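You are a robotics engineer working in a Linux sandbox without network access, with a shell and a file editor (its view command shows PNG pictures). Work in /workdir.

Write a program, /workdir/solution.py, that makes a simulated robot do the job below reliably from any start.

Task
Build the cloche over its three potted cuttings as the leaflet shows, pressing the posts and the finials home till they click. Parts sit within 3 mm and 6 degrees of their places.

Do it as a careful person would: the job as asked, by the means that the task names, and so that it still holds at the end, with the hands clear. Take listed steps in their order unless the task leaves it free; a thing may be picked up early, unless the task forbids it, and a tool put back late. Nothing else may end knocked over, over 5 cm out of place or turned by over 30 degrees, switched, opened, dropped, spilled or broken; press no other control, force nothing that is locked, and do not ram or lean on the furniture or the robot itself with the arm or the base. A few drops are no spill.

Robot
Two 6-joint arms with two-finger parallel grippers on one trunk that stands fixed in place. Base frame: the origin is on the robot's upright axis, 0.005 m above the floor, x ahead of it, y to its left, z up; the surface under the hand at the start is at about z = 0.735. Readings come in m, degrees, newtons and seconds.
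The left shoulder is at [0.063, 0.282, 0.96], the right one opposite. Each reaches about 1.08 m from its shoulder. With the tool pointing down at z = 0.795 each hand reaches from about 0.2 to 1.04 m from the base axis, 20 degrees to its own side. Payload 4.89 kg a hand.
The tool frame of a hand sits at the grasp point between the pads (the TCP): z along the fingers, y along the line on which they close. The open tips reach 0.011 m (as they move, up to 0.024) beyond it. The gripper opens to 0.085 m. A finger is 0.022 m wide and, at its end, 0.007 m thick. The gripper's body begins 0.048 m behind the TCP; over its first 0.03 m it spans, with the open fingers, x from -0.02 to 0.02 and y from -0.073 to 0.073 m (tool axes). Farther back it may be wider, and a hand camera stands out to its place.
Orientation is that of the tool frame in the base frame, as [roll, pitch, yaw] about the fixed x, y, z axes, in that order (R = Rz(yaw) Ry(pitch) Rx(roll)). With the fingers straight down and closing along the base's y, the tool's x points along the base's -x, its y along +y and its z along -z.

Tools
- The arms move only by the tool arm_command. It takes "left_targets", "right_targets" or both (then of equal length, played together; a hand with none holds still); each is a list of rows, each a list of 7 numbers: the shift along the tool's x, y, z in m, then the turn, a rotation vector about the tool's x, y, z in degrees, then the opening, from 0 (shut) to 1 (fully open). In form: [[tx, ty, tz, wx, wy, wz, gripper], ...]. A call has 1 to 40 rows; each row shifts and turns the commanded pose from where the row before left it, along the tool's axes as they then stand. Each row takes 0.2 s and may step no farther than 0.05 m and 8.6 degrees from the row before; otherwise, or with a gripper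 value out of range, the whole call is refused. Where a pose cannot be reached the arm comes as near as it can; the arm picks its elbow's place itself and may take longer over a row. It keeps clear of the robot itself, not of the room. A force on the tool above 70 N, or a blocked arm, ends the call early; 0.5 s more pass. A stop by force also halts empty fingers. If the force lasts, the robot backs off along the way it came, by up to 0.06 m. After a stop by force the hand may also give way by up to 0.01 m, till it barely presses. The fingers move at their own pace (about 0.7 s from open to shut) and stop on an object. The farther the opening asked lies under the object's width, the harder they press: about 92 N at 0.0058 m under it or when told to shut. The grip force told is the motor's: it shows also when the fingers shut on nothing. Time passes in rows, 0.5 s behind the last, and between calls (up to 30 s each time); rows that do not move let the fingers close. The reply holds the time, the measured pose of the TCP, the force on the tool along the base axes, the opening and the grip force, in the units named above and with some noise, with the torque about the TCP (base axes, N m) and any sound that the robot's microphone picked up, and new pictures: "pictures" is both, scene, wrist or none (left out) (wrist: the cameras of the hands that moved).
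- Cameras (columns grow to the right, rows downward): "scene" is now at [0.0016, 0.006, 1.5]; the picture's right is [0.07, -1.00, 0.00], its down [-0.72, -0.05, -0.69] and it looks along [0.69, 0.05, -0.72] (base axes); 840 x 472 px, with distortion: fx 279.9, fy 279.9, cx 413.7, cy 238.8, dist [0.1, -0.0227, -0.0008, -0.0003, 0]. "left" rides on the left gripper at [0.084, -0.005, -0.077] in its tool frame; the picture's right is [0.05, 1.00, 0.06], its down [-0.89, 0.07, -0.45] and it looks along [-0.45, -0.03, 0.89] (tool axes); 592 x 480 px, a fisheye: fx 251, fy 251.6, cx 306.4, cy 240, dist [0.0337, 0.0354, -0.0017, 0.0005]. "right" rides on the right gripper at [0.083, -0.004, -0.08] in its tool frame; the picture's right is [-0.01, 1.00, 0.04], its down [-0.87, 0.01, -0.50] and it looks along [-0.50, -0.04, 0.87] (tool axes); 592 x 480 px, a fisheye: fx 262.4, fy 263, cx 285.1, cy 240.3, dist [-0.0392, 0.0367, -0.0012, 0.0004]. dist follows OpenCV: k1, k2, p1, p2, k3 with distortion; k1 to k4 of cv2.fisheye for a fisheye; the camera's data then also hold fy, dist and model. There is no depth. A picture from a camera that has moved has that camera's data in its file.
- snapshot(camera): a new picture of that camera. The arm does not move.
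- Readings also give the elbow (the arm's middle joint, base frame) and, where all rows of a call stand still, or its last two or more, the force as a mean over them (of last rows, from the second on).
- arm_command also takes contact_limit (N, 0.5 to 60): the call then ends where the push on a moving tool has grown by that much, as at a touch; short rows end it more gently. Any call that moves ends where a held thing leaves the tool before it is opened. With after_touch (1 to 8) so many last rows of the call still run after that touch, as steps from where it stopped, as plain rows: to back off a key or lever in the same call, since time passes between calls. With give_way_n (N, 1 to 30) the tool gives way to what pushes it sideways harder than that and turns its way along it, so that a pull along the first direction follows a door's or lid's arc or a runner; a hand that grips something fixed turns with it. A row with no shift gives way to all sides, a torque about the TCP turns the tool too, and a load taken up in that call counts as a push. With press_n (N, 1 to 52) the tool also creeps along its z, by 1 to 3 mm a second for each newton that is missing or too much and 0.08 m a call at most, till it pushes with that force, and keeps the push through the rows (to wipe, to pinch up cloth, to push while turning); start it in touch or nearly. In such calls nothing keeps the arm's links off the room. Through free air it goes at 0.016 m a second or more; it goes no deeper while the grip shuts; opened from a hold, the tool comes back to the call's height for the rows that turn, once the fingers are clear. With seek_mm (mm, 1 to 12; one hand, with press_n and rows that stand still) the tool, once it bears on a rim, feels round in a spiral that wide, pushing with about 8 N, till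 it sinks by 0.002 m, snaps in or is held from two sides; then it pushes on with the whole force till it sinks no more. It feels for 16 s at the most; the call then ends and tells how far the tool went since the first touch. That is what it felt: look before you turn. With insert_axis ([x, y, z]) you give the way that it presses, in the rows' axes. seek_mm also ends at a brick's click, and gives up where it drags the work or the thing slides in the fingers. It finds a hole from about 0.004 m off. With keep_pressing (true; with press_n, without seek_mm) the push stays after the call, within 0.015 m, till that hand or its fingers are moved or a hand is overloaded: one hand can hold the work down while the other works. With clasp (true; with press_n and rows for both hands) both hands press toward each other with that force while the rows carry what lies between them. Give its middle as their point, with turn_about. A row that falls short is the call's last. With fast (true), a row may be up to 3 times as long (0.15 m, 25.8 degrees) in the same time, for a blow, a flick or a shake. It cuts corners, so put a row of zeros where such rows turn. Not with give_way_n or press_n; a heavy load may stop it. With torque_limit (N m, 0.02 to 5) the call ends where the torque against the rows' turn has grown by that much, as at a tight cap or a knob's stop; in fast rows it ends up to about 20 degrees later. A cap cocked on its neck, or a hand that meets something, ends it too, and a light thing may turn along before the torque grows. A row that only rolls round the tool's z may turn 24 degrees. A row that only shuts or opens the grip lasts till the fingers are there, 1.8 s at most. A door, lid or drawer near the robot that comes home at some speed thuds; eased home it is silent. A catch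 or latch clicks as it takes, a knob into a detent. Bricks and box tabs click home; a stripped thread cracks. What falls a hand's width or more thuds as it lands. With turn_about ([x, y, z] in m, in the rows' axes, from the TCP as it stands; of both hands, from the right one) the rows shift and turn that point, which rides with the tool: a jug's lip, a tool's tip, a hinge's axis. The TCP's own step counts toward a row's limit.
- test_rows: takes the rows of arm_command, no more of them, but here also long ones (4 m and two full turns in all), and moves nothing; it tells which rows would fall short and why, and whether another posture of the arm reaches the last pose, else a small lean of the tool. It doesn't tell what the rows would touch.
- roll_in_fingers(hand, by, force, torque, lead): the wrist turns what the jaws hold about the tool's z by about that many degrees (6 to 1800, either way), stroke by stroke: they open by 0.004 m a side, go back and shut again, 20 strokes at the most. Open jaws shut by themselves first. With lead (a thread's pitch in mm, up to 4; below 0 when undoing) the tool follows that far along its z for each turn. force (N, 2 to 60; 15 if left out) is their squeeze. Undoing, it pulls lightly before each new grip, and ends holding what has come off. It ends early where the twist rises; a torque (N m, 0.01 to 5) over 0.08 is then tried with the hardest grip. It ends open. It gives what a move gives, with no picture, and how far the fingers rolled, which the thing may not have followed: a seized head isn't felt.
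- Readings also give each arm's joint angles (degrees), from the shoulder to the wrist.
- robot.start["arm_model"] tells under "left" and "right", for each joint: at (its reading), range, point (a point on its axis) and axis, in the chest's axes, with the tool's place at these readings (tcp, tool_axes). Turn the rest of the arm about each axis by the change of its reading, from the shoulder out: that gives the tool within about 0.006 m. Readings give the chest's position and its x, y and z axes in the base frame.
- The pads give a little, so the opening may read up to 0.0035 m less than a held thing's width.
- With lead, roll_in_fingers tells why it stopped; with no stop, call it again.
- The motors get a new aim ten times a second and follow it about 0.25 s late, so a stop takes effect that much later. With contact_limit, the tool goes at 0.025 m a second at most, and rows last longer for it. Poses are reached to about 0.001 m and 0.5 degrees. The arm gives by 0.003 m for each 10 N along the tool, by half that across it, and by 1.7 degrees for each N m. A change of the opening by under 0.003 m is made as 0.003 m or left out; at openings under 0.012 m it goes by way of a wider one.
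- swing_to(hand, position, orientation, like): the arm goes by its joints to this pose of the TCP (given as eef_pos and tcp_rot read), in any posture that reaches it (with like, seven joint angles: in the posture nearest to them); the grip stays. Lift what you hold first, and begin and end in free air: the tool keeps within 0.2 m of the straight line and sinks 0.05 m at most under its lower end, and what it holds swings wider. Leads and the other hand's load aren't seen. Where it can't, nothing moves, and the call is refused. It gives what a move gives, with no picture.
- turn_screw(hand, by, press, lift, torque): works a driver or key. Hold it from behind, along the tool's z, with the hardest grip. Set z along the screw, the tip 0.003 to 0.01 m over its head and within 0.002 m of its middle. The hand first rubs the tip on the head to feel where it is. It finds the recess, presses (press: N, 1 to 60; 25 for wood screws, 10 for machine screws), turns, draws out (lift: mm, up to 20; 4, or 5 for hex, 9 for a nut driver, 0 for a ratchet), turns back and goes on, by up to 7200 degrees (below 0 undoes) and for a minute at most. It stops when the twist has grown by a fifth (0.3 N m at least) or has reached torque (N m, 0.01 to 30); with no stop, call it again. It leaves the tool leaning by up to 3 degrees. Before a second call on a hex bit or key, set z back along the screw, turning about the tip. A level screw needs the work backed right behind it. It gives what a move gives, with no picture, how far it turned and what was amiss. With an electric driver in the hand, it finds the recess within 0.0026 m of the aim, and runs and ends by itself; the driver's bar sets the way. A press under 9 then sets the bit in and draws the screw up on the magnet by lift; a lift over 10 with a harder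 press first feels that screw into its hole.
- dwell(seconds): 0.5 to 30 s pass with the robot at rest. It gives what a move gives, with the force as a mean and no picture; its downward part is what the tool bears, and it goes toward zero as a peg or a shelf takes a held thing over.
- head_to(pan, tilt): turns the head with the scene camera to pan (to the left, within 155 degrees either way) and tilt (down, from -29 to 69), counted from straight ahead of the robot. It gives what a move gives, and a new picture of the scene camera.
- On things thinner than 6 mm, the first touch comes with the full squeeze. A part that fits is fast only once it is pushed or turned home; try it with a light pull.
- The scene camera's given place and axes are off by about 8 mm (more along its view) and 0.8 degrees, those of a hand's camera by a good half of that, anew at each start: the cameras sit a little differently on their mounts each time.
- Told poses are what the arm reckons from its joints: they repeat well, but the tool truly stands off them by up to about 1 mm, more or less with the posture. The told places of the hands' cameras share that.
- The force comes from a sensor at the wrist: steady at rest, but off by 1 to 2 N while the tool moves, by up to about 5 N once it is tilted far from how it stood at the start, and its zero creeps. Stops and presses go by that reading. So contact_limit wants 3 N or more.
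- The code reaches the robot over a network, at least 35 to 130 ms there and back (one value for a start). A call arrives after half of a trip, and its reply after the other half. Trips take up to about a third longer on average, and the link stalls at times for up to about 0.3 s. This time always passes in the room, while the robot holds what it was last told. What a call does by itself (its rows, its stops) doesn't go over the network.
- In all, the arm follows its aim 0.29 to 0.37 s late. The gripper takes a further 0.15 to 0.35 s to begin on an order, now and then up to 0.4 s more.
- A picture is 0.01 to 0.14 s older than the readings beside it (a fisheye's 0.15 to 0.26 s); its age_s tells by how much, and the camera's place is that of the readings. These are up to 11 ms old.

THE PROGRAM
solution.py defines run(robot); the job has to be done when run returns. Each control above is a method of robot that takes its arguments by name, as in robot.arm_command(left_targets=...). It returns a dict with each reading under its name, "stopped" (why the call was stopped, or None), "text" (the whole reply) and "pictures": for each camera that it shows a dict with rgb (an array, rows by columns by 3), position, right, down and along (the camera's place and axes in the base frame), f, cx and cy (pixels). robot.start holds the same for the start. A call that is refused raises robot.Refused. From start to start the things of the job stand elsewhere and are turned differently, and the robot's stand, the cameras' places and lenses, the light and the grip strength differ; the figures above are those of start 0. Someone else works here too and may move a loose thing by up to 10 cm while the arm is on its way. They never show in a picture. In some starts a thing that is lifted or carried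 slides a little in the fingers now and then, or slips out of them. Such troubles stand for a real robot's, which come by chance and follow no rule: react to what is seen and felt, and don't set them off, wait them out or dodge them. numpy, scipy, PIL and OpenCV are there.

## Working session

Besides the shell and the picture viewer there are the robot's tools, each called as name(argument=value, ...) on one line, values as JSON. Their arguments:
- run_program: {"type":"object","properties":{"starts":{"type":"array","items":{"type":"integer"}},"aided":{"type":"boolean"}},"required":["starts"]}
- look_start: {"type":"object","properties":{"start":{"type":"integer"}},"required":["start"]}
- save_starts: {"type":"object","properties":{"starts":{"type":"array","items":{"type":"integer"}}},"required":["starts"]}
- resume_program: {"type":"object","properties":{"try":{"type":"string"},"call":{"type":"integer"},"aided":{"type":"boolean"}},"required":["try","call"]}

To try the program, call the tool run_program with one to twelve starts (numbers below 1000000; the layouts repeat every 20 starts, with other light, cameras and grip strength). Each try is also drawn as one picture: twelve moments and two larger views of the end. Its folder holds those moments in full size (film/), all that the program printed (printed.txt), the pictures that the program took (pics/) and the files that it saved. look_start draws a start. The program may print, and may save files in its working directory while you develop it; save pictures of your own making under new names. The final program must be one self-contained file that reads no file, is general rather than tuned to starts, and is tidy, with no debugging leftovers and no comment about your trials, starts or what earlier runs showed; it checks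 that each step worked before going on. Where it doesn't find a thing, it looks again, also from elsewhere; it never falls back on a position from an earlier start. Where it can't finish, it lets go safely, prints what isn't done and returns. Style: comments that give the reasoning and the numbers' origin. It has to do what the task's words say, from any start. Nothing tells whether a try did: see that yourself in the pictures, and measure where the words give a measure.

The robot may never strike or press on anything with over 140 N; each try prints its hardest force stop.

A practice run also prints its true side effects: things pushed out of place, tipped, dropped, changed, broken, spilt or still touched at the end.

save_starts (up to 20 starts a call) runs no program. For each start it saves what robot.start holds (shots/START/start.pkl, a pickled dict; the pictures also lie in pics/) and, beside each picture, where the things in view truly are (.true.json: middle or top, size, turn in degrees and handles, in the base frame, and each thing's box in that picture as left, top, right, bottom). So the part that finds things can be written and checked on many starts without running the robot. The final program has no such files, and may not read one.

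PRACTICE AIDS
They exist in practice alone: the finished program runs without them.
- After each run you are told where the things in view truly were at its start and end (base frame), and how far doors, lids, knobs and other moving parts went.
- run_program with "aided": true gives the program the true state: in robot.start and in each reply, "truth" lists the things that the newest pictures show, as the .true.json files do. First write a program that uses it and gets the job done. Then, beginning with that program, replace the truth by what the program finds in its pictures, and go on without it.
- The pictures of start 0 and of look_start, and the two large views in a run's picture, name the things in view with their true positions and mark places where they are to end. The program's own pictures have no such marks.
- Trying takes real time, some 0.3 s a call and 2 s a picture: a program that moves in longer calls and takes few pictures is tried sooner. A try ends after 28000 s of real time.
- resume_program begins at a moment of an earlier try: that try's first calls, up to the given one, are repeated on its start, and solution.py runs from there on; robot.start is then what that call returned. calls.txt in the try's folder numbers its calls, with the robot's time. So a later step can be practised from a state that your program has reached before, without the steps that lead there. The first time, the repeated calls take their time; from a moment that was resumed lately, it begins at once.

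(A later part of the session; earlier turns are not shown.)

```bash
cd /workdir && cat src/c_world.py dev/debug.py
```

```text
# ---------------------------------------------------------------------------
# Keeping track of the parts
# ---------------------------------------------------------------------------

SEEN = 0.42     # agreement: a part in its place gives 0.45 to 0.85, the bare table 0.15 to 0.35


class World:
    """Where the parts are, as far as the cameras and the hands have told."""

    def __init__(self, robot, hands):
        self.robot, self.hands = robot, hands
        self.table = 0.74       # to within 15 mm, till the base has been measured
        self.unpack(1.0)

    def unpack(self, scale):
        """Lists the kit at this scale, with nothing found yet."""
        self.scale, self.kit = scale, make_kit(scale)
        names = ["base", "post stand", "pane stand", "frame", "roof"] + 3 * ["pot"] + 2 * ["finial"]
        self.parts = [Part(self.kit[name], NOWHERE) for name in names]
        self.base, posts, panes = self.parts[:3]
        for slot, pane in zip(np.arange(4) - 1.5, np.repeat(list(PANE_LENGTHS), 2)):
            for name, place, stand in (("post", (slot * POST_PITCH, 0, POST_FLOOR), posts),
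                                       (pane, (0, slot * PANE_PITCH, PANE_FLOOR), panes)):
                self.parts.append(Part(self.kit[name], shift(*np.multiply(place, scale * MM)), stand))

    def others(self, part=None):
        return [other for other in self.parts if other is not part and other.is_found()]

    def built(self):
        return [part for part in self.parts if part.carrier is self.base]

    def loose(self):
        return [part for part in self.others()
                if part.kind.seats and part.carrier not in (self.base, *self.hands)]

    def missing(self):
        return [part for part in self.parts if part.carrier is None and not part.is_found()]

    def load(self, hand):
        return next((part for part in self.parts if part.carrier is hand), None)

    def top_near(self, way, sweep):
        """The height of what stands near a way; at least a post's, as things may have been moved."""
        corners = np.vstack([part.corners() for part in self.parts if part.carrier not in self.hands])
        near = norm(corners[:, None, :2] - way, axis=2).min(1) < sweep + 0.1
        return corners[near, 2].max(initial=self.table + 0.14)

    def mark_out(self):
        """Notes the ground that the kit takes up: that much is surely table."""
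        corners = np.vstack([part.corners() for part in self.others()])[:, :2]
        self.borders, self.far_edge = ConvexHull(corners).equations, corners[:, 0].max()

    def beyond_ground(self, points):
        return (points[..., :2] @ self.borders[:, :2].T + self.borders[:, 2]).max()

    def free_places(self, part):
        """Places on the table with room all round."""
        places = plan_points(self.table + 0.01, 16).reshape(-1, 1, 3)
        return [shift(*place[0, :2], self.table) for place in places
                if self.beyond_ground(place) < -0.015
                and all(other.clearance(place, 0.04) > 0 for other in self.others(part))]

    # Looking ----------------------------------------------------------------

    def look(self, hand):
        return View(self.robot.snapshot(camera=hand.side)["pictures"][hand.side], hand)

    def best_fit(self, part, places, views, span):
        """Fits a part near each (pose, carrier) and leaves it at the best; tells if it was seen."""
        contents = [other for other in self.parts if other.carrier is part is not self.base]

        def state():
            return [(piece, piece.local, piece.carrier) for piece in [part] + contents]

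        def restore(saved):
            for piece, local, carrier in saved:
                piece.local, piece.carrier = local, carrier

        best, start = SEEN, state()
        winner = start
        for pose, carrier in places:
            restore(start)
            part.put(pose, carrier)
            near = sorted(views, key=lambda view: distance(view.tool, pose))[:4]
            is_round = len(part.kind.turns) > 4 and part.is_upright()
            fit(part, near, self.others(), (span, span, 0, 0, 0, 0 if is_round else 16))
            for piece in contents:
                self.locate(piece, near)
            found = agreement(part, near, self.others())
            if found > best:
                best, winner = found, state()
        restore(winner)
        return best > SEEN

    def locate(self, part, views):
        """Corrects a part's pose by these views; tells whether it is still there."""
        # The posts stand in round holes, turned any way; a finial's ends look alike from afar.
        yaws = (0, -30, 30) if part.name == "post" else (0,) if part.is_upright() else range(0, 360, 30)
        middle = shift(*part.middle())
        places = [(middle @ turn(z=yaw) @ inv(middle) @ part.pose, part.carrier) for yaw in yaws]
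        return self.best_fit(part, places, views, 7 if part.is_upright() else 14)

    def take_stock(self, views):
        """Checks all that stands on the table, and seeks what is not where it was."""
        for part in self.others():
            if part.carrier is None and not self.locate(part, views):
                part.put(NOWHERE)
        plan = Plan(views, self.table, self.scale)
        for part in self.missing():
            poses = [pose for pose in plan.candidates(part, landmarks(part, self.parts))
                     if all(other.clearance(pose[None, :3, 3] + 0.01 * UP, 0.005) > 0
                            for other in self.others())]
            if part is self.base:
                poses += [pose @ turn(z=180) for pose in poses]
            if self.best_fit(part, part.haunts + [(pose, None) for pose in poses], views, 9):
                self.locate(part, views)

    def measure(self, views):
        """Takes the cameras' mounts, the table's height and the kit's scale from the base.

        Tells whether that worked, which it does only if this is the base and it lay still.
        """
        scale, pose = calibrate(self.base, views, self.hands), self.base.pose
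        self.unpack(scale)
        self.base.put(pose)
        if np.percentile([agreement(self.base, [view], [self.base]) for view in views], 20) > SEEN:
            self.table = pose[2, 3]
            return True
        for hand in self.hands:
            hand.mount = np.zeros(6)
        self.unpack(1.0)
        return False

    def note_grip(self, part, hand):
        """Corrects a part's pose in the hand, so that the camera's errors cancel at its seat."""
        is_wide = len(part.kind.feet) > 1
        fit(part, [self.look(hand)], self.others(),
            (2 * is_wide, 1.5, 0, 0.7, 0, 1.5 * is_wide), hand.pose)

    def note_slide(self, part, view):
        """Sees whether the held part has slid; one view tells that only where it is plain."""
        pose, before = part.pose, agreement(part, [view], self.others())
        level = shift(*view.tool[:3, 3]) @ turn(z=bearing(view.tool[:3, 1]) - 90)
        part.put(shift(z=-7 * MM) @ pose, part.carrier)
        if fit(part, [view], self.others(), (2, 0, 20, 0, 3, 0), level) < max(SEEN, before + 0.17):
            part.put(pose, part.carrier)

    def shows_seated(self, part, view):
        """Whether a view shows a part on the base within the 3 mm that the job allows."""
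        self.locate(self.base, [view])
        seat = part.local
        found = fit(part, [view], self.others(), (2.5, 2.5, 2.5, 0, 0, 0))
        part.local = seat
        return found > SEEN


import pickle, time, traceback, sys
np.set_printoptions(precision=1, suppress=True, linewidth=200)
LOG, DBG = [], open('dbg.txt', 'w')
NAMES = {'cloche base': 'base', 'potted coleus cutting': 'pot', 'short acrylic pane': 'short pane', 'long acrylic pane': 'long pane', 'cloche top frame': 'frame', 'cloche roof': 'roof', 'grooved post': 'post', 'brass finial': 'finial'}
CALLS = [0]
def dbg(*a): print('%4d' % CALLS[0], *[round(float(x), 2) if isinstance(x, (float, np.floating)) else x for x in a], file=DBG, flush=True)
def _err(part, view):
    C = [t for t in (view.truth or []) if NAMES.get(t['name']) == part.name]
    if not C: return ''
    c = part.middle(); t = min(C, key=lambda t: norm(t['centre'] - c))
    e = (t['centre'] - c) * 1e3
    if part.is_upright(): e[2] = (t['foot_top_z'][0] - part.pose[2, 3]) * 1e3
    yaw = (t['yaw'] - bearing(part.pose[:3, 0 if part.is_upright() else 2]) + 45) % 90 - 45
    return 'err %s yaw %.1f tilt %s%s' % (e, yaw, t['tilt'], ' BIG' if norm(e) > 3 else '')
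def _wrap(cls, name, after):
    inner = getattr(cls, name)
    def outer(self, *a, **k):
        DEPTH.append(name); before = a[0].pose if a and isinstance(a[0], Part) else None
        try: r = inner(self, *a, **k)
        finally: DEPTH.pop()
        after(self, r, before, *a); return r
    setattr(cls, name, outer)
DEPTH = []
def _look(self, hand):
    r = self.robot.snapshot(camera=hand.side); CALLS[0] += 1
    v = View(r['pictures'][hand.side], hand); v.truth = r.get('truth')
    LOG.append(dict(call=CALLS[0], tag=sys._getframe(1).f_code.co_name, side=hand.side, pic={k: x for k, x in r['pictures'][hand.side].items() if k != 'rgb'}, tool=hand.pose, width=hand.width, truth=v.truth, scale=self.scale, table=self.table, mounts=[h.mount for h in self.hands],
                    parts=[(q.name, q.local, None if q.carrier is None else q.carrier.side if q.carrier in self.hands else self.parts.index(q.carrier)) for q in self.parts]))
    return v
World.look = _look
_wrap(World, 'locate', lambda w, r, b, p, V: 'take_stock' in DEPTH or dbg('locate', p.name, r, agreement(p, V, w.others()), 'moved', (p.pose - b)[:2, 3] * 1e3, _err(p, V[0])))
_wrap(World, 'note_grip', lambda w, r, b, p, h: dbg('grip', p.name, h.side, h.width / MM, h.squeeze, (p.pose - b)[:3, 3] @ h.pose[:3, :3] * 1e3, turn_vector(inv(b) @ p.pose), 'posture %.2f %.0f %.0f' % h.posture(h.pose), 'lean %.0f' % angle_between(h.pose[:3, 2], -UP)))
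_wrap(World, 'note_slide', lambda w, r, b, p, v: dbg('SLIDE' if distance(b, p.pose) > 1e-5 else 'held', p.name, agreement(p, [v], w.others()), (p.pose - b)[:3, 3] * 1e3, _err(p, v)))
_wrap(World, 'shows_seated', lambda w, r, b, p, v: dbg('SET', p.name, r, agreement(p, [v], w.others()), _err(p, v)))
_wrap(World, 'measure', lambda w, r, b, V: dbg('measure', r, w.scale * 100, w.table * 1e3, *[h.mount for h in w.hands]))
def _stock(w, r, b, V):
    for p in w.parts:
        near = sorted(V, key=lambda v: distance(v.tool, p.pose))[:4]
        dbg('stock', p.name, *((p.pose[:3, 3] * 1e3, agreement(p, near, w.others()), _err(p, near[0])) if p.is_found() else ['MISSING']))
_wrap(World, 'take_stock', _stock)
_read = Hand.read
def _reading(self, reply):
    _read(self, reply)
    if reply is not self.robot.start: CALLS[0] += 1
    if reply.get('heard') or reply.get('stopped') and 'as much as was asked' not in reply['stopped']: dbg('EVENT', reply.get('heard'), reply.get('stopped'))
Hand.read = _reading
Setback.__init__ = lambda self, *a: (dbg('SETBACK', *a), Exception.__init__(self, *a))[1]
_run = run
def run(robot):
    try: _run(robot)
    except Exception: traceback.print_exc(file=sys.stdout)
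    pickle.dump(LOG, open('log.pkl', 'wb'))
```

```bash
cd /workdir && sed -n 1,330p src/d_job.py
```

```text
# ---------------------------------------------------------------------------
# The job
# ---------------------------------------------------------------------------

STEPS = ("pot", "post", "short pane", "long pane", "frame", "roof", "finial")   # the leaflet's
HEADROOM = 0.04         # under whatever travels over the table; a load may slide by 20 mm
HOVER = 0.03            # over the mouth of a seat
LOOK_HEIGHT = 0.065     # over a grip: the part is then in full view ahead of the fingertips
SIDE_PUSH = 2.5         # N; more than friction gives under a light touch
MAX_PRESS = 58          # N; a push fit takes up to 49 N, and the arm stops at 70 N
EASY_STRETCH = 0.78     # shoulder to wrist, with some reach to spare
AWKWARD = 13            # cost; standing a finial up comes to 9.5 at its best
PATIENCE = 5            # setbacks in a row before the job is given up


def excess(value, allowed):
    return max(0.0, value - allowed)


class Builder:
    def __init__(self, robot):
        self.hands = [Hand(robot, "left"), Hand(robot, "right")]
        self.world = World(robot, self.hands)
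        self.may_slide = True       # the base is moved once at most, and only if need be

    # Planning ---------------------------------------------------------------

    def cost(self, hand, pose, part, rise):
        """How awkward it is to handle a part at this pose and so much above; inf if impossible."""
        stretch, bend, roll = hand.posture(shift(z=rise) @ pose)
        if stretch > MAX_STRETCH or abs(roll) > MAX_ROLL or abs(bend) > 60:
            return np.inf
        centres, radii = hand.spheres(pose, part.kind.opening)
        gap = min(0.03, (centres[:, 2] - radii)[radii > 0.009].min() - self.world.table,
                  *(other.clearance(centres, radii) for other in self.world.others(part)
                    if distance(other.pose, pose) < 0.55))
        if gap < 0:
            return np.inf
        # The leaflet and the plants behind the kit and the fence beside the table are not
        # modelled, so the hand had better stay between the kit and the robot.
        astray = (excess((centres[:, 0] + radii).max(), self.world.far_edge - 0.03)
                  + excess((abs(centres[:, 1]) + radii).max(), 0.7)
                  + excess(-hand.sign * pose[1, 3], 0.2))
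        return (0.02 / (gap + 0.002) + (excess(stretch, 0.76) + excess(0.3, stretch)) / 0.02
                + excess(abs(roll), 90) / 100 + abs(bend) / 60 + astray / 0.03
                + angle_between(pose[:3, 2], -UP) / 12)

    def stretch(self, hand, part):
        return min(hand.posture(shift(z=part.kind.lift) @ part.pose @ grip)[0]
                   for grip in part.kind.grips)

    def plan(self, part, goals, grips=None):
        """The best (cost, hand, grip, goal) to take a part to one of these poses."""
        kind = part.kind
        picks = [(self.cost(hand, part.pose @ grip, part, kind.lift), hand, grip)
                 for hand in self.hands for grip in grips or kind.grips]
        best, known = (np.inf, None, None, None), {}
        for first, hand, grip in sorted(picks, key=lambda pick: pick[0]):
            if first >= best[0]:
                break
            for goal in goals:
                key = hand.side, tuple((goal @ grip).round(4).flat)
                if key not in known:
                    known[key] = self.cost(hand, goal @ grip, part, kind.depth + 0.01)
                if first + known[key] < best[0]:
                    best = first + known[key], hand, grip, goal
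        return best

    def free_seats(self, kind):
        """The seats on the base that are still empty, in all their ways round."""
        taken = [part.local for part in self.world.built() if part.kind is kind]
        return [seat @ way for seat in kind.seats for way in kind.turns
                if all(distance(seat, other) > 0.01 for other in taken)]

    def plan_seat(self, part):
        return self.plan(part, [self.world.base.pose @ seat for seat in self.free_seats(part.kind)])

    # Moving about -----------------------------------------------------------

    def go(self, hand, *corners, **options):
        """A move through free air."""
        stopped = hand.move(*corners, rest=1, **options)
        if not hand.is_at(hand.aim):
            hand.aim = hand.pose
        if stopped:
            raise Setback(f"the {hand.side} arm was stopped: {stopped}")

    def fly(self, hand, goal):
        """Goes up, over everything on the way, and down to this pose."""
        load = self.world.load(hand)
        hang, sweep = 0.03, 0.11
        if load is not None:
            corners = apply(load.local, load.kind.corners)
            hang = max(hang, *((-corners @ pose[2, :3]).max() for pose in (hand.aim, goal)))
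            sweep = max(sweep, norm(corners, axis=1).max() + 0.02)
        sweep += 0.3 * max(norm(pose[:2, 2]) for pose in (hand.aim, goal))      # a leaning wrist
        way = np.linspace(hand.aim[:2, 3], goal[:2, 3], 20)
        height = self.world.top_near(way, sweep) + hang + HEADROOM
        corners = [shift(z=0.01) @ hand.aim]
        if norm(way[0] - way[-1]) > 0.015 or norm(turn_vector(inv(hand.aim) @ goal)) > 10:
            ends = [hand.drawn_in(shift(z=excess(height, pose[2, 3])) @ pose)
                    for pose in (corners[0], goal)]
            corners = ends if norm((ends[0] - corners[0])[:2, 3]) < MM else corners + ends
        self.go(hand, *[corner for corner in corners if distance(corner, goal) > 3 * MM], goal)

    def park(self, hand):
        """Takes a hand back to its own side, out of the other's way."""
        home = shift(0.36, hand.sign * 0.43, self.world.table + 0.34) @ tool_axes()
        if distance(hand.aim, home) > 0.02:
            self.fly(hand, home)

    def travel(self, hand, goal):
        for other in self.hands:
            if other is not hand:
                self.park(other)
        self.fly(hand, goal)

    # Looking ----------------------------------------------------------------

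    def view_from(self, hand, pose):
        hand.opening = FULL_OPENING
        self.travel(hand, hand.drawn_in(pose, EASY_STRETCH))
        return self.world.look(hand)

    def overview(self, attempt):
        """Pictures of the whole table from above; each attempt looks from other places."""
        ahead, out, yaw = [(0, 0, 0), (0.1, 0.13, 25), (-0.1, 0.07, -25)][attempt % 3]
        return [self.view_from(hand, shift(x + ahead, (y + out) * hand.sign, self.world.table + 0.3)
                               @ tool_axes(yaw * hand.sign))
                for hand in self.hands
                for x, y in ((0.58, 0.36), (0.84, 0.34), (0.8, 0.06), (0.58, 0.06))]

    def views_of_base(self):
        """Pictures of the base from all round, with the camera a quarter of a metre off."""
        middle, views = self.world.base.middle(), []
        for hand in self.hands[::-1]:
            for yaw, lean, tilt in ((0, 25, 0), (-100, 0, 0), (-50, 10, 20), (50, 10, -20),
                                    (100, 0, 0), (155, 0, 0)):
                axes = (tool_axes(bearing(middle - hand.shoulder) + yaw * hand.sign, lean)
                        @ turn(x=tilt * hand.sign))
                views.append(self.view_from(hand, shift(*middle) @ axes
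                                            @ shift(-0.01 if lean else -0.07, 0, -0.195)))
        return views

    def survey(self):
        """Measures the base, and by it the cameras; then finds the rest of the kit."""
        world = self.world
        for attempt in range(3):
            views = self.overview(attempt)
            for pose in Plan(views, world.table, 1.0).candidates(world.base, [world.base])[:1 + attempt]:
                world.base.put(pose)
                if world.measure(self.views_of_base()):
                    world.take_stock(views)
                    for again in (1, 2):
                        if world.missing():
                            world.take_stock(self.overview(attempt + again))
                    return world.mark_out()
        raise GiveUp("the base is not to be found")

    # Taking and setting parts -----------------------------------------------

    def pick(self, part, planner):
        """Takes a part as planner(part) says; returns the hand and the part's goal."""
        kind, world = part.kind, self.world
        for _ in range(3):
            _, hand, grip, goal = planner(part)
            if hand is None:
                raise Setback(f"no hand can take the {part.name} to its place")
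            hand.opening, planned = max(kind.opening, 0.06), part.pose
            self.travel(hand, hand.drawn_in(shift(z=LOOK_HEIGHT) @ planned @ grip))
            if not world.locate(part, [world.look(hand)]):
                raise Setback(f"the {part.name} is not where it was")
            if norm(turn_vector(inv(planned) @ part.pose)) < 15:
                break
        else:
            raise Setback(f"it is unclear how the {part.name} lies")
        target = part.pose @ grip
        hand.opening = kind.opening
        self.go(hand, hand.drawn_in(shift(z=0.05) @ target), step=5 * MM)
        hand.move(target, step=4 * MM, contact_limit=5)
        if distance(hand.pose, target) > 3 * MM:
            raise Setback(f"the fingers met something on their way to the {part.name}")
        hand.set_opening(kind.shut)
        if not hand.grips(kind.width):
            width = hand.width
            hand.set_opening(max(kind.opening, width + 0.01))
            raise Setback(f"the fingers shut to {width / MM:.1f} mm on the {part.name}")
        # The pads centre the part and square it to themselves; the rest stays as it was.
        off = inv(hand.pose) @ target
        stand, part.haunts = part.carrier, [(part.pose, part.carrier)]
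        part.put(hand.pose @ shift(off[0, 3], 0, off[2, 3]) @ turn(y=turn_vector(off)[1]) @ inv(grip),
                 hand)
        world.note_grip(part, hand)
        if stand is not None and stand.name == "pane stand":
            self.slide_stand(hand, stand)
        self.go(hand, shift(z=kind.lift) @ hand.aim, step=10 * MM)
        return hand, goal

    def lower(self, hand, part, goal, depth):
        """Lowers the held part by feel into a seat of this depth; tells whether it got there.

        A push from the side means that it has found the opening, and the tool yields.
        Without one it stands on a rim, and the tool circles, wider each time.
        """
        def height():
            return part.pose[2, 3] - goal[2, 3]

        hand.tare()
        radii = [3.0 * MM, 2.4 * MM, 1.8 * MM, 1.3 * MM, 0.8 * MM]
        for attempt in range(12):
            before = height()
            if not hand.sink(8 * MM, 1.5 * MM) and not hand.sink(excess(height(), 4 * MM), 5 * MM, 6):
                hand.sink(15 * MM, 1.5 * MM)
            dbg('touch', part.name, height() / MM)
            if not hand.grips(part.kind.width):
                raise Setback(f"the {part.name} has slipped out of the fingers")
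            if height() > 3 * MM and attempt % 4 == 0:
                self.world.note_slide(part, self.world.look(hand))
            # A slide in the fingers that is too small to see makes a part seem to stop short.
            is_in = height() < min(0.6 * depth, 0.025) and before - height() < 3 * MM
            if height() < 3 * MM or is_in and attempt >= 2:
                return True
            level, middle = hand.aim, part.pose[:3, 3]
            bearing_down = shift(z=-2 * MM) @ level
            hand.move(bearing_down, rest=2)
            before = height()
            dbg('  bear', before / MM, hand.push(), hand.twist(middle))
            if norm(hand.push()[:2]) < SIDE_PUSH:
                if not radii:
                    break
                radius = radii.pop()
                circles = [shift(*middle + radius * np.array([np.cos(a), np.sin(a), 0]))
                           @ turn(z=0.4 * radius / MM * np.sin(1.5 * a)) @ shift(*-middle)
                           @ bearing_down for a in np.arange(1, 17) * np.pi / 4]
                hand.play(circles + circles[-1:] * 2)
                dbg('  wiggle', radius / MM, height() / MM, hand.push(), hand.twist(middle))
                if before - height() < 0.8 * MM and norm(hand.push()[:2]) < 2 * SIDE_PUSH:
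                    hand.move(shift(z=MM) @ level)
                    continue
            push, twist = hand.push()[:2], hand.twist(middle)
            aside = push * GIVE_ACROSS + unit(push) * 0.5 * MM * (norm(push) > 1.5)
            yaw = np.clip(3 * twist, -0.5, 0.5) * (abs(twist) > 0.12)
            hand.move(shift(*aside, 2 * MM) @ shift(*middle) @ turn(z=yaw) @ shift(*-middle) @ hand.aim)
        hand.relax()
        return False

    def press(self, hand):
        """Pushes down harder and harder till the part clicks; tells whether it did."""
        def clicked():
            return any(word in sound for sound in hand.sounds for word in ("snap", "click"))

        for _ in range(14):
            push = hand.push()
            dbg('  push', push, hand.pose[2, 3] / MM, hand.sounds)
            if clicked() or push[2] > MAX_PRESS - 2:
                break
            # The arm does not give evenly, so the tool yields to what pushes it aside.
            more = min(12, MAX_PRESS - push[2]) * GIVE_ALONG
            if hand.move(shift(*(push[:2] * GIVE_ACROSS), -more) @ hand.aim, rest=2):
                break
        hand.relax()
        return clicked()

    def set_in(self, hand, part, seat):
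        """Takes the held part to its seat and puts it home; tells whether that worked."""
        kind, world = part.kind, self.world

        def tool_at(height):
            return hand.drawn_in(shift(z=kind.depth + height) @ world.base.pose @ seat
                                 @ inv(part.local), MAX_STRETCH + 3 * MM)

        self.travel(hand, tool_at(HOVER))
        view = world.look(hand)
        world.note_slide(part, view)
        if part.name not in COVERS and not world.locate(world.base, [view]):
            raise Setback("the cloche is not where it was")
        self.go(hand, shift(z=excess(hand.aim[2, 3], tool_at(HOVER)[2, 3])) @ tool_at(HOVER))
        if hand.move(tool_at(3 * MM), step=4 * MM, contact_limit=TOUCH):
            self.go(hand, shift(z=4 * MM) @ hand.aim)
        else:
            hand.settle(tool_at(3 * MM), apply(part.local, kind.feet), kind.play)
        hand.sounds.clear()
        part.haunts[1:] = [(world.base.pose @ seat, None if kind.clicks else world.base)]
        return (self.lower(hand, part, world.base.pose @ seat, kind.depth)
                and (not kind.clicks or self.press(hand)))

    def let_go(self, hand, part, pose, carrier=None):
        hand.set_opening(part.kind.opening)
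        part.put(pose, carrier)
        self.go(hand, hand.drawn_in(shift(z=LOOK_HEIGHT) @ hand.aim), step=20 * MM)

    def set_down(self, hand, part, pose, carrier=None):
        """Sets the held part on the table, or back into its stand."""
        self.travel(hand, hand.drawn_in(shift(z=part.kind.lift + HOVER) @ pose @ inv(part.local)))
        hand.move(shift(z=part.kind.lift) @ pose @ inv(part.local), step=4 * MM, contact_limit=TOUCH)
        self.lower(hand, part, pose, part.kind.lift)
        hand.relax()
        self.let_go(hand, part, pose, carrier)

    # Bringing things within reach -------------------------------------------

    def base_way(self):
        """The poses of the shortest clear slide that brings the base's seats within easy reach."""
        world, base = self.world, self.world.base
        if not self.may_slide:
            return [base.pose]
        needs = {(part.kind, tuple(hand for hand in self.hands if self.stretch(hand, part) < 0.79)
                  if part.name != "finial" else ()) for part in world.loose()}

        def strain(pose):
            return max((min(hand.posture(shift(z=kind.depth) @ pose @ seat @ kind.grips[0])[0]
                            for hand in able or self.hands)
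                        for kind, able in needs for seat in kind.seats), default=0)

        def way(x, y, yaw):
            return [shift(t * x, t * y) @ base.pose @ turn(z=t * yaw) for t in np.linspace(0, 1, 6)]

        def gaps(poses):
            """To each other thing, and to where the table may end. Finials can be moved aside."""
            rim = np.vstack([apply(pose, base.kind.edges[:, 0] * [1, 1, 0.4]) for pose in poses])
            return np.array([part.clearance(rim, 0) for part in world.others(base)
                             if part.carrier is None and part.name != "finial"]
                            + [0.035 - world.beyond_ground(rim)])

        best, allowed = [base.pose], np.minimum(gaps([base.pose]), 0.025) - 3 * MM
        least = 10 * excess(strain(base.pose), EASY_STRETCH) - 0.05
        slides = np.mgrid[-0.2:0.001:0.01, -0.14:0.141:0.02, -24:25:12].reshape(3, -1).T
        for length, slide in sorted(zip(norm(slides * [1, 1, 0.003], axis=1), slides.tolist())):
```

```bash
cd /workdir && sed -n 331,800p src/d_job.py
```

```text
            if length < least:
                poses = way(*slide)
                price = length + 10 * excess(strain(poses[-1]), EASY_STRETCH)
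                if price < least and np.all(gaps(poses) >= allowed):
                    best, least = poses, price
        return best

    def slide_base(self, hand):
        """Draws the base nearer by the post that the hand has just clicked into it."""
        base, way = self.world.base, self.base_way()
        if len(way) > 1 and not self.crowding(way, 0.04):
            goal = way[-1] @ inv(base.pose) @ hand.aim
            dbg('OFFSET', (way[-1] - base.pose)[:2, 3] * 1e3, turn_vector(way[-1] @ inv(base.pose)))
            if abs(hand.posture(goal)[2]) < MAX_ROLL and hand.posture(goal)[0] < MAX_STRETCH:
                self.go(hand, *[pose @ inv(base.pose) @ hand.aim for pose in way[1:]], step=6 * MM)
                hand.relax()
                base.put(way[-1])
                self.may_slide = False

    def slide_stand(self, hand, stand):
        """Draws a stand nearer by the part just gripped, if another in it is out of reach."""
        worst = max((self.stretch(hand, part) for part in self.world.loose() if part.carrier is stand),
                    default=0)
        if worst > MAX_STRETCH - 3 * MM:
            # Less than the 5 cm by which a thing counts as out of its place.
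            start, way = hand.aim, min(worst - 0.792, 0.04)
            hand.move(shift(*(way * unit(hand.shoulder[:2] - start[:2, 3]))) @ start, step=3 * MM,
                      contact_limit=12)
            hand.relax()
            dbg('STAND', way / MM, (hand.pose - start)[:2, 3] / MM, hand.force)
            stand.put(shift(*(hand.pose - start)[:2, 3]) @ stand.pose)

    def crowding(self, poses, room):
        """The finials that would have less room than this beside the base at any of these poses."""
        return [part for part in self.world.loose() if part.name == "finial" and any(
            Part(self.world.base.kind, pose).clearance(part.middle()[None], room) < 0 for pose in poses)]

    def finial_places(self, finial, way):
        """The free places, well off the base's way, from which a finial gets onto the roof best."""
        grip = finial.kind.grips[0]
        onward = [min(50, *(self.cost(hand, way[-1] @ seat @ grip, finial, HOVER)
                            for seat in self.free_seats(finial.kind))) for hand in self.hands]

        def price(place):
            return (min(self.cost(hand, place @ grip, finial, HOVER) + more
                        for hand, more in zip(self.hands, onward))
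                    + excess(0.26, min(distance(place, pose) for pose in way)) / 0.01
                    + norm(place[:2, 3]) / 0.1)

        places = sorted(self.world.free_places(finial), key=price)[:6]
        return [place @ turn(z=yaw) for place in places for yaw in range(0, 360, 30)
                if price(place) < price(places[0]) + 3]

    def lay_handy(self, finial, way):
        """Lays a finial where a hand has room to lean over it."""
        def price(pose):
            return min(self.cost(hand, pose @ lying_grip(180, 45), finial, LOOK_HEIGHT)
                       for hand in self.hands)

        places, grips = self.finial_places(finial, way), None
        if not finial.is_upright():
            places = sorted((place @ LYING for place in places), key=price)[:8]
            grips = [lying_grip(yaw, lean) for yaw in (0, 180) for lean in (-30, -15, 0, 15, 30)]
        hand, goal = self.pick(finial, lambda part: self.plan(part, places, grips))
        self.set_down(hand, finial, goal)

    def stand_up(self, finial):
        """Stands a lying finial on the table, since only a grip from above can press it home."""
        way = [self.world.base.pose]
        places = self.finial_places(finial, way)

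        def planner(part):
            return self.plan(part, places, [lying_grip(yaw, lean) for yaw in (0, 180)
                                            for lean in (30, 45, 60)])

        dbg('finial cost', planner(finial)[0])
        if planner(finial)[0] < (np.inf if finial.haunts else AWKWARD):
            hand, goal = self.pick(finial, planner)
            self.set_down(hand, finial, goal)
        else:
            self.lay_handy(finial, way)

    # The steps --------------------------------------------------------------

    def install(self, part):
        world, base = self.world, self.world.base
        _, hand, _, goal = self.plan_seat(part)
        if part.name in COVERS and hand is not None:
            # It will hide its seat from the camera, so the hand looks at that first.
            above = shift(*goal[:3, 3] + 0.11 * UP) @ tool_axes(bearing(goal[:3, 3] - hand.shoulder))
            if not world.locate(base, [self.view_from(hand, above @ turn(z=yaw)) for yaw in (-80, 80)]):
                raise Setback("the cloche is not where it was")
        hand, goal = self.pick(part, self.plan_seat)
        seat = inv(base.pose) @ goal
        if not any(self.set_in(hand, part, seat) for _ in range(1 if part.name in COVERS else 2)):
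            raise Setback(f"the {part.name} does not go home")
        if part.name == "post":
            self.slide_base(hand)
        self.let_go(hand, part, base.pose @ seat, base)
        if not world.shows_seated(part, world.look(hand)):
            part.haunts = [(part.pose, base)]
            part.put(NOWHERE)
            raise Setback(f"the {part.name} does not show in its seat")

    def put_back(self):
        """Frees the hands after a setback: what they still hold goes back where it came from."""
        for hand in self.hands:
            part = self.world.load(hand)
            hand.aim = hand.pose
            hand.play([hand.aim] * 3)
            if part is not None and hand.grips(part.kind.width):
                self.set_down(hand, part, *part.haunts[0])
            elif part is not None:
                self.let_go(hand, part, NOWHERE)

    def advance(self, name):
        """Does the next thing that this step of the leaflet needs."""
        parts = [part for part in self.world.loose() if part.name == name]
        if not parts or not self.world.base.is_found():
            raise Setback(f"the {'base' if parts else name} is not to be seen")
        ready = [part for part in parts if part.is_upright()]
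        way = self.base_way() if name == "post" else []
        # Once the posts stand, the open gripper needs 75 mm beside them.
        crowded = [finial for finial in self.crowding(way, 0.075) if not finial.haunts]
        if crowded:
            self.lay_handy(crowded[0], way)
        elif ready:
            self.install(min(ready, key=lambda part: self.plan_seat(part)[0]))
        else:
            self.stand_up(parts[0])

    def build(self):
        self.survey()
        setbacks, is_unsure = 0, False
        for name in STEPS:
            while self.free_seats(self.world.kit[name]):
                done = len(self.world.built())
                try:
                    if is_unsure:
                        self.put_back()
                        self.world.take_stock(self.overview(setbacks - 1))
                        is_unsure = False
                    else:
                        self.advance(name)
                except Setback as setback:
                    print(f"Setback: {setback}.")
                    setbacks, is_unsure = setbacks + 1, True
                    if setbacks > PATIENCE:
                        raise GiveUp(setback) from None
                if len(self.world.built()) > done:
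                    setbacks = 0

    def finish(self):
        """Leaves the hands empty and clear of the work, and tells what is not done."""
        try:
            self.put_back()
            for hand in self.hands:
                self.park(hand)
        except Setback as setback:
            print(f"The hands could not be cleared: {setback}.")
        left = [part.name for part in self.world.parts
                if part.kind.seats and part.carrier is not self.world.base]
        print("Not built in: " + ", ".join(sorted(left, key=STEPS.index)) + "." if left
              else "The cloche is built.")


def run(robot):
    builder = Builder(robot)
    try:
        builder.build()
    except (GiveUp, Setback, robot.Refused) as reason:
        print(f"Giving up: {reason}.")
    builder.finish()
```

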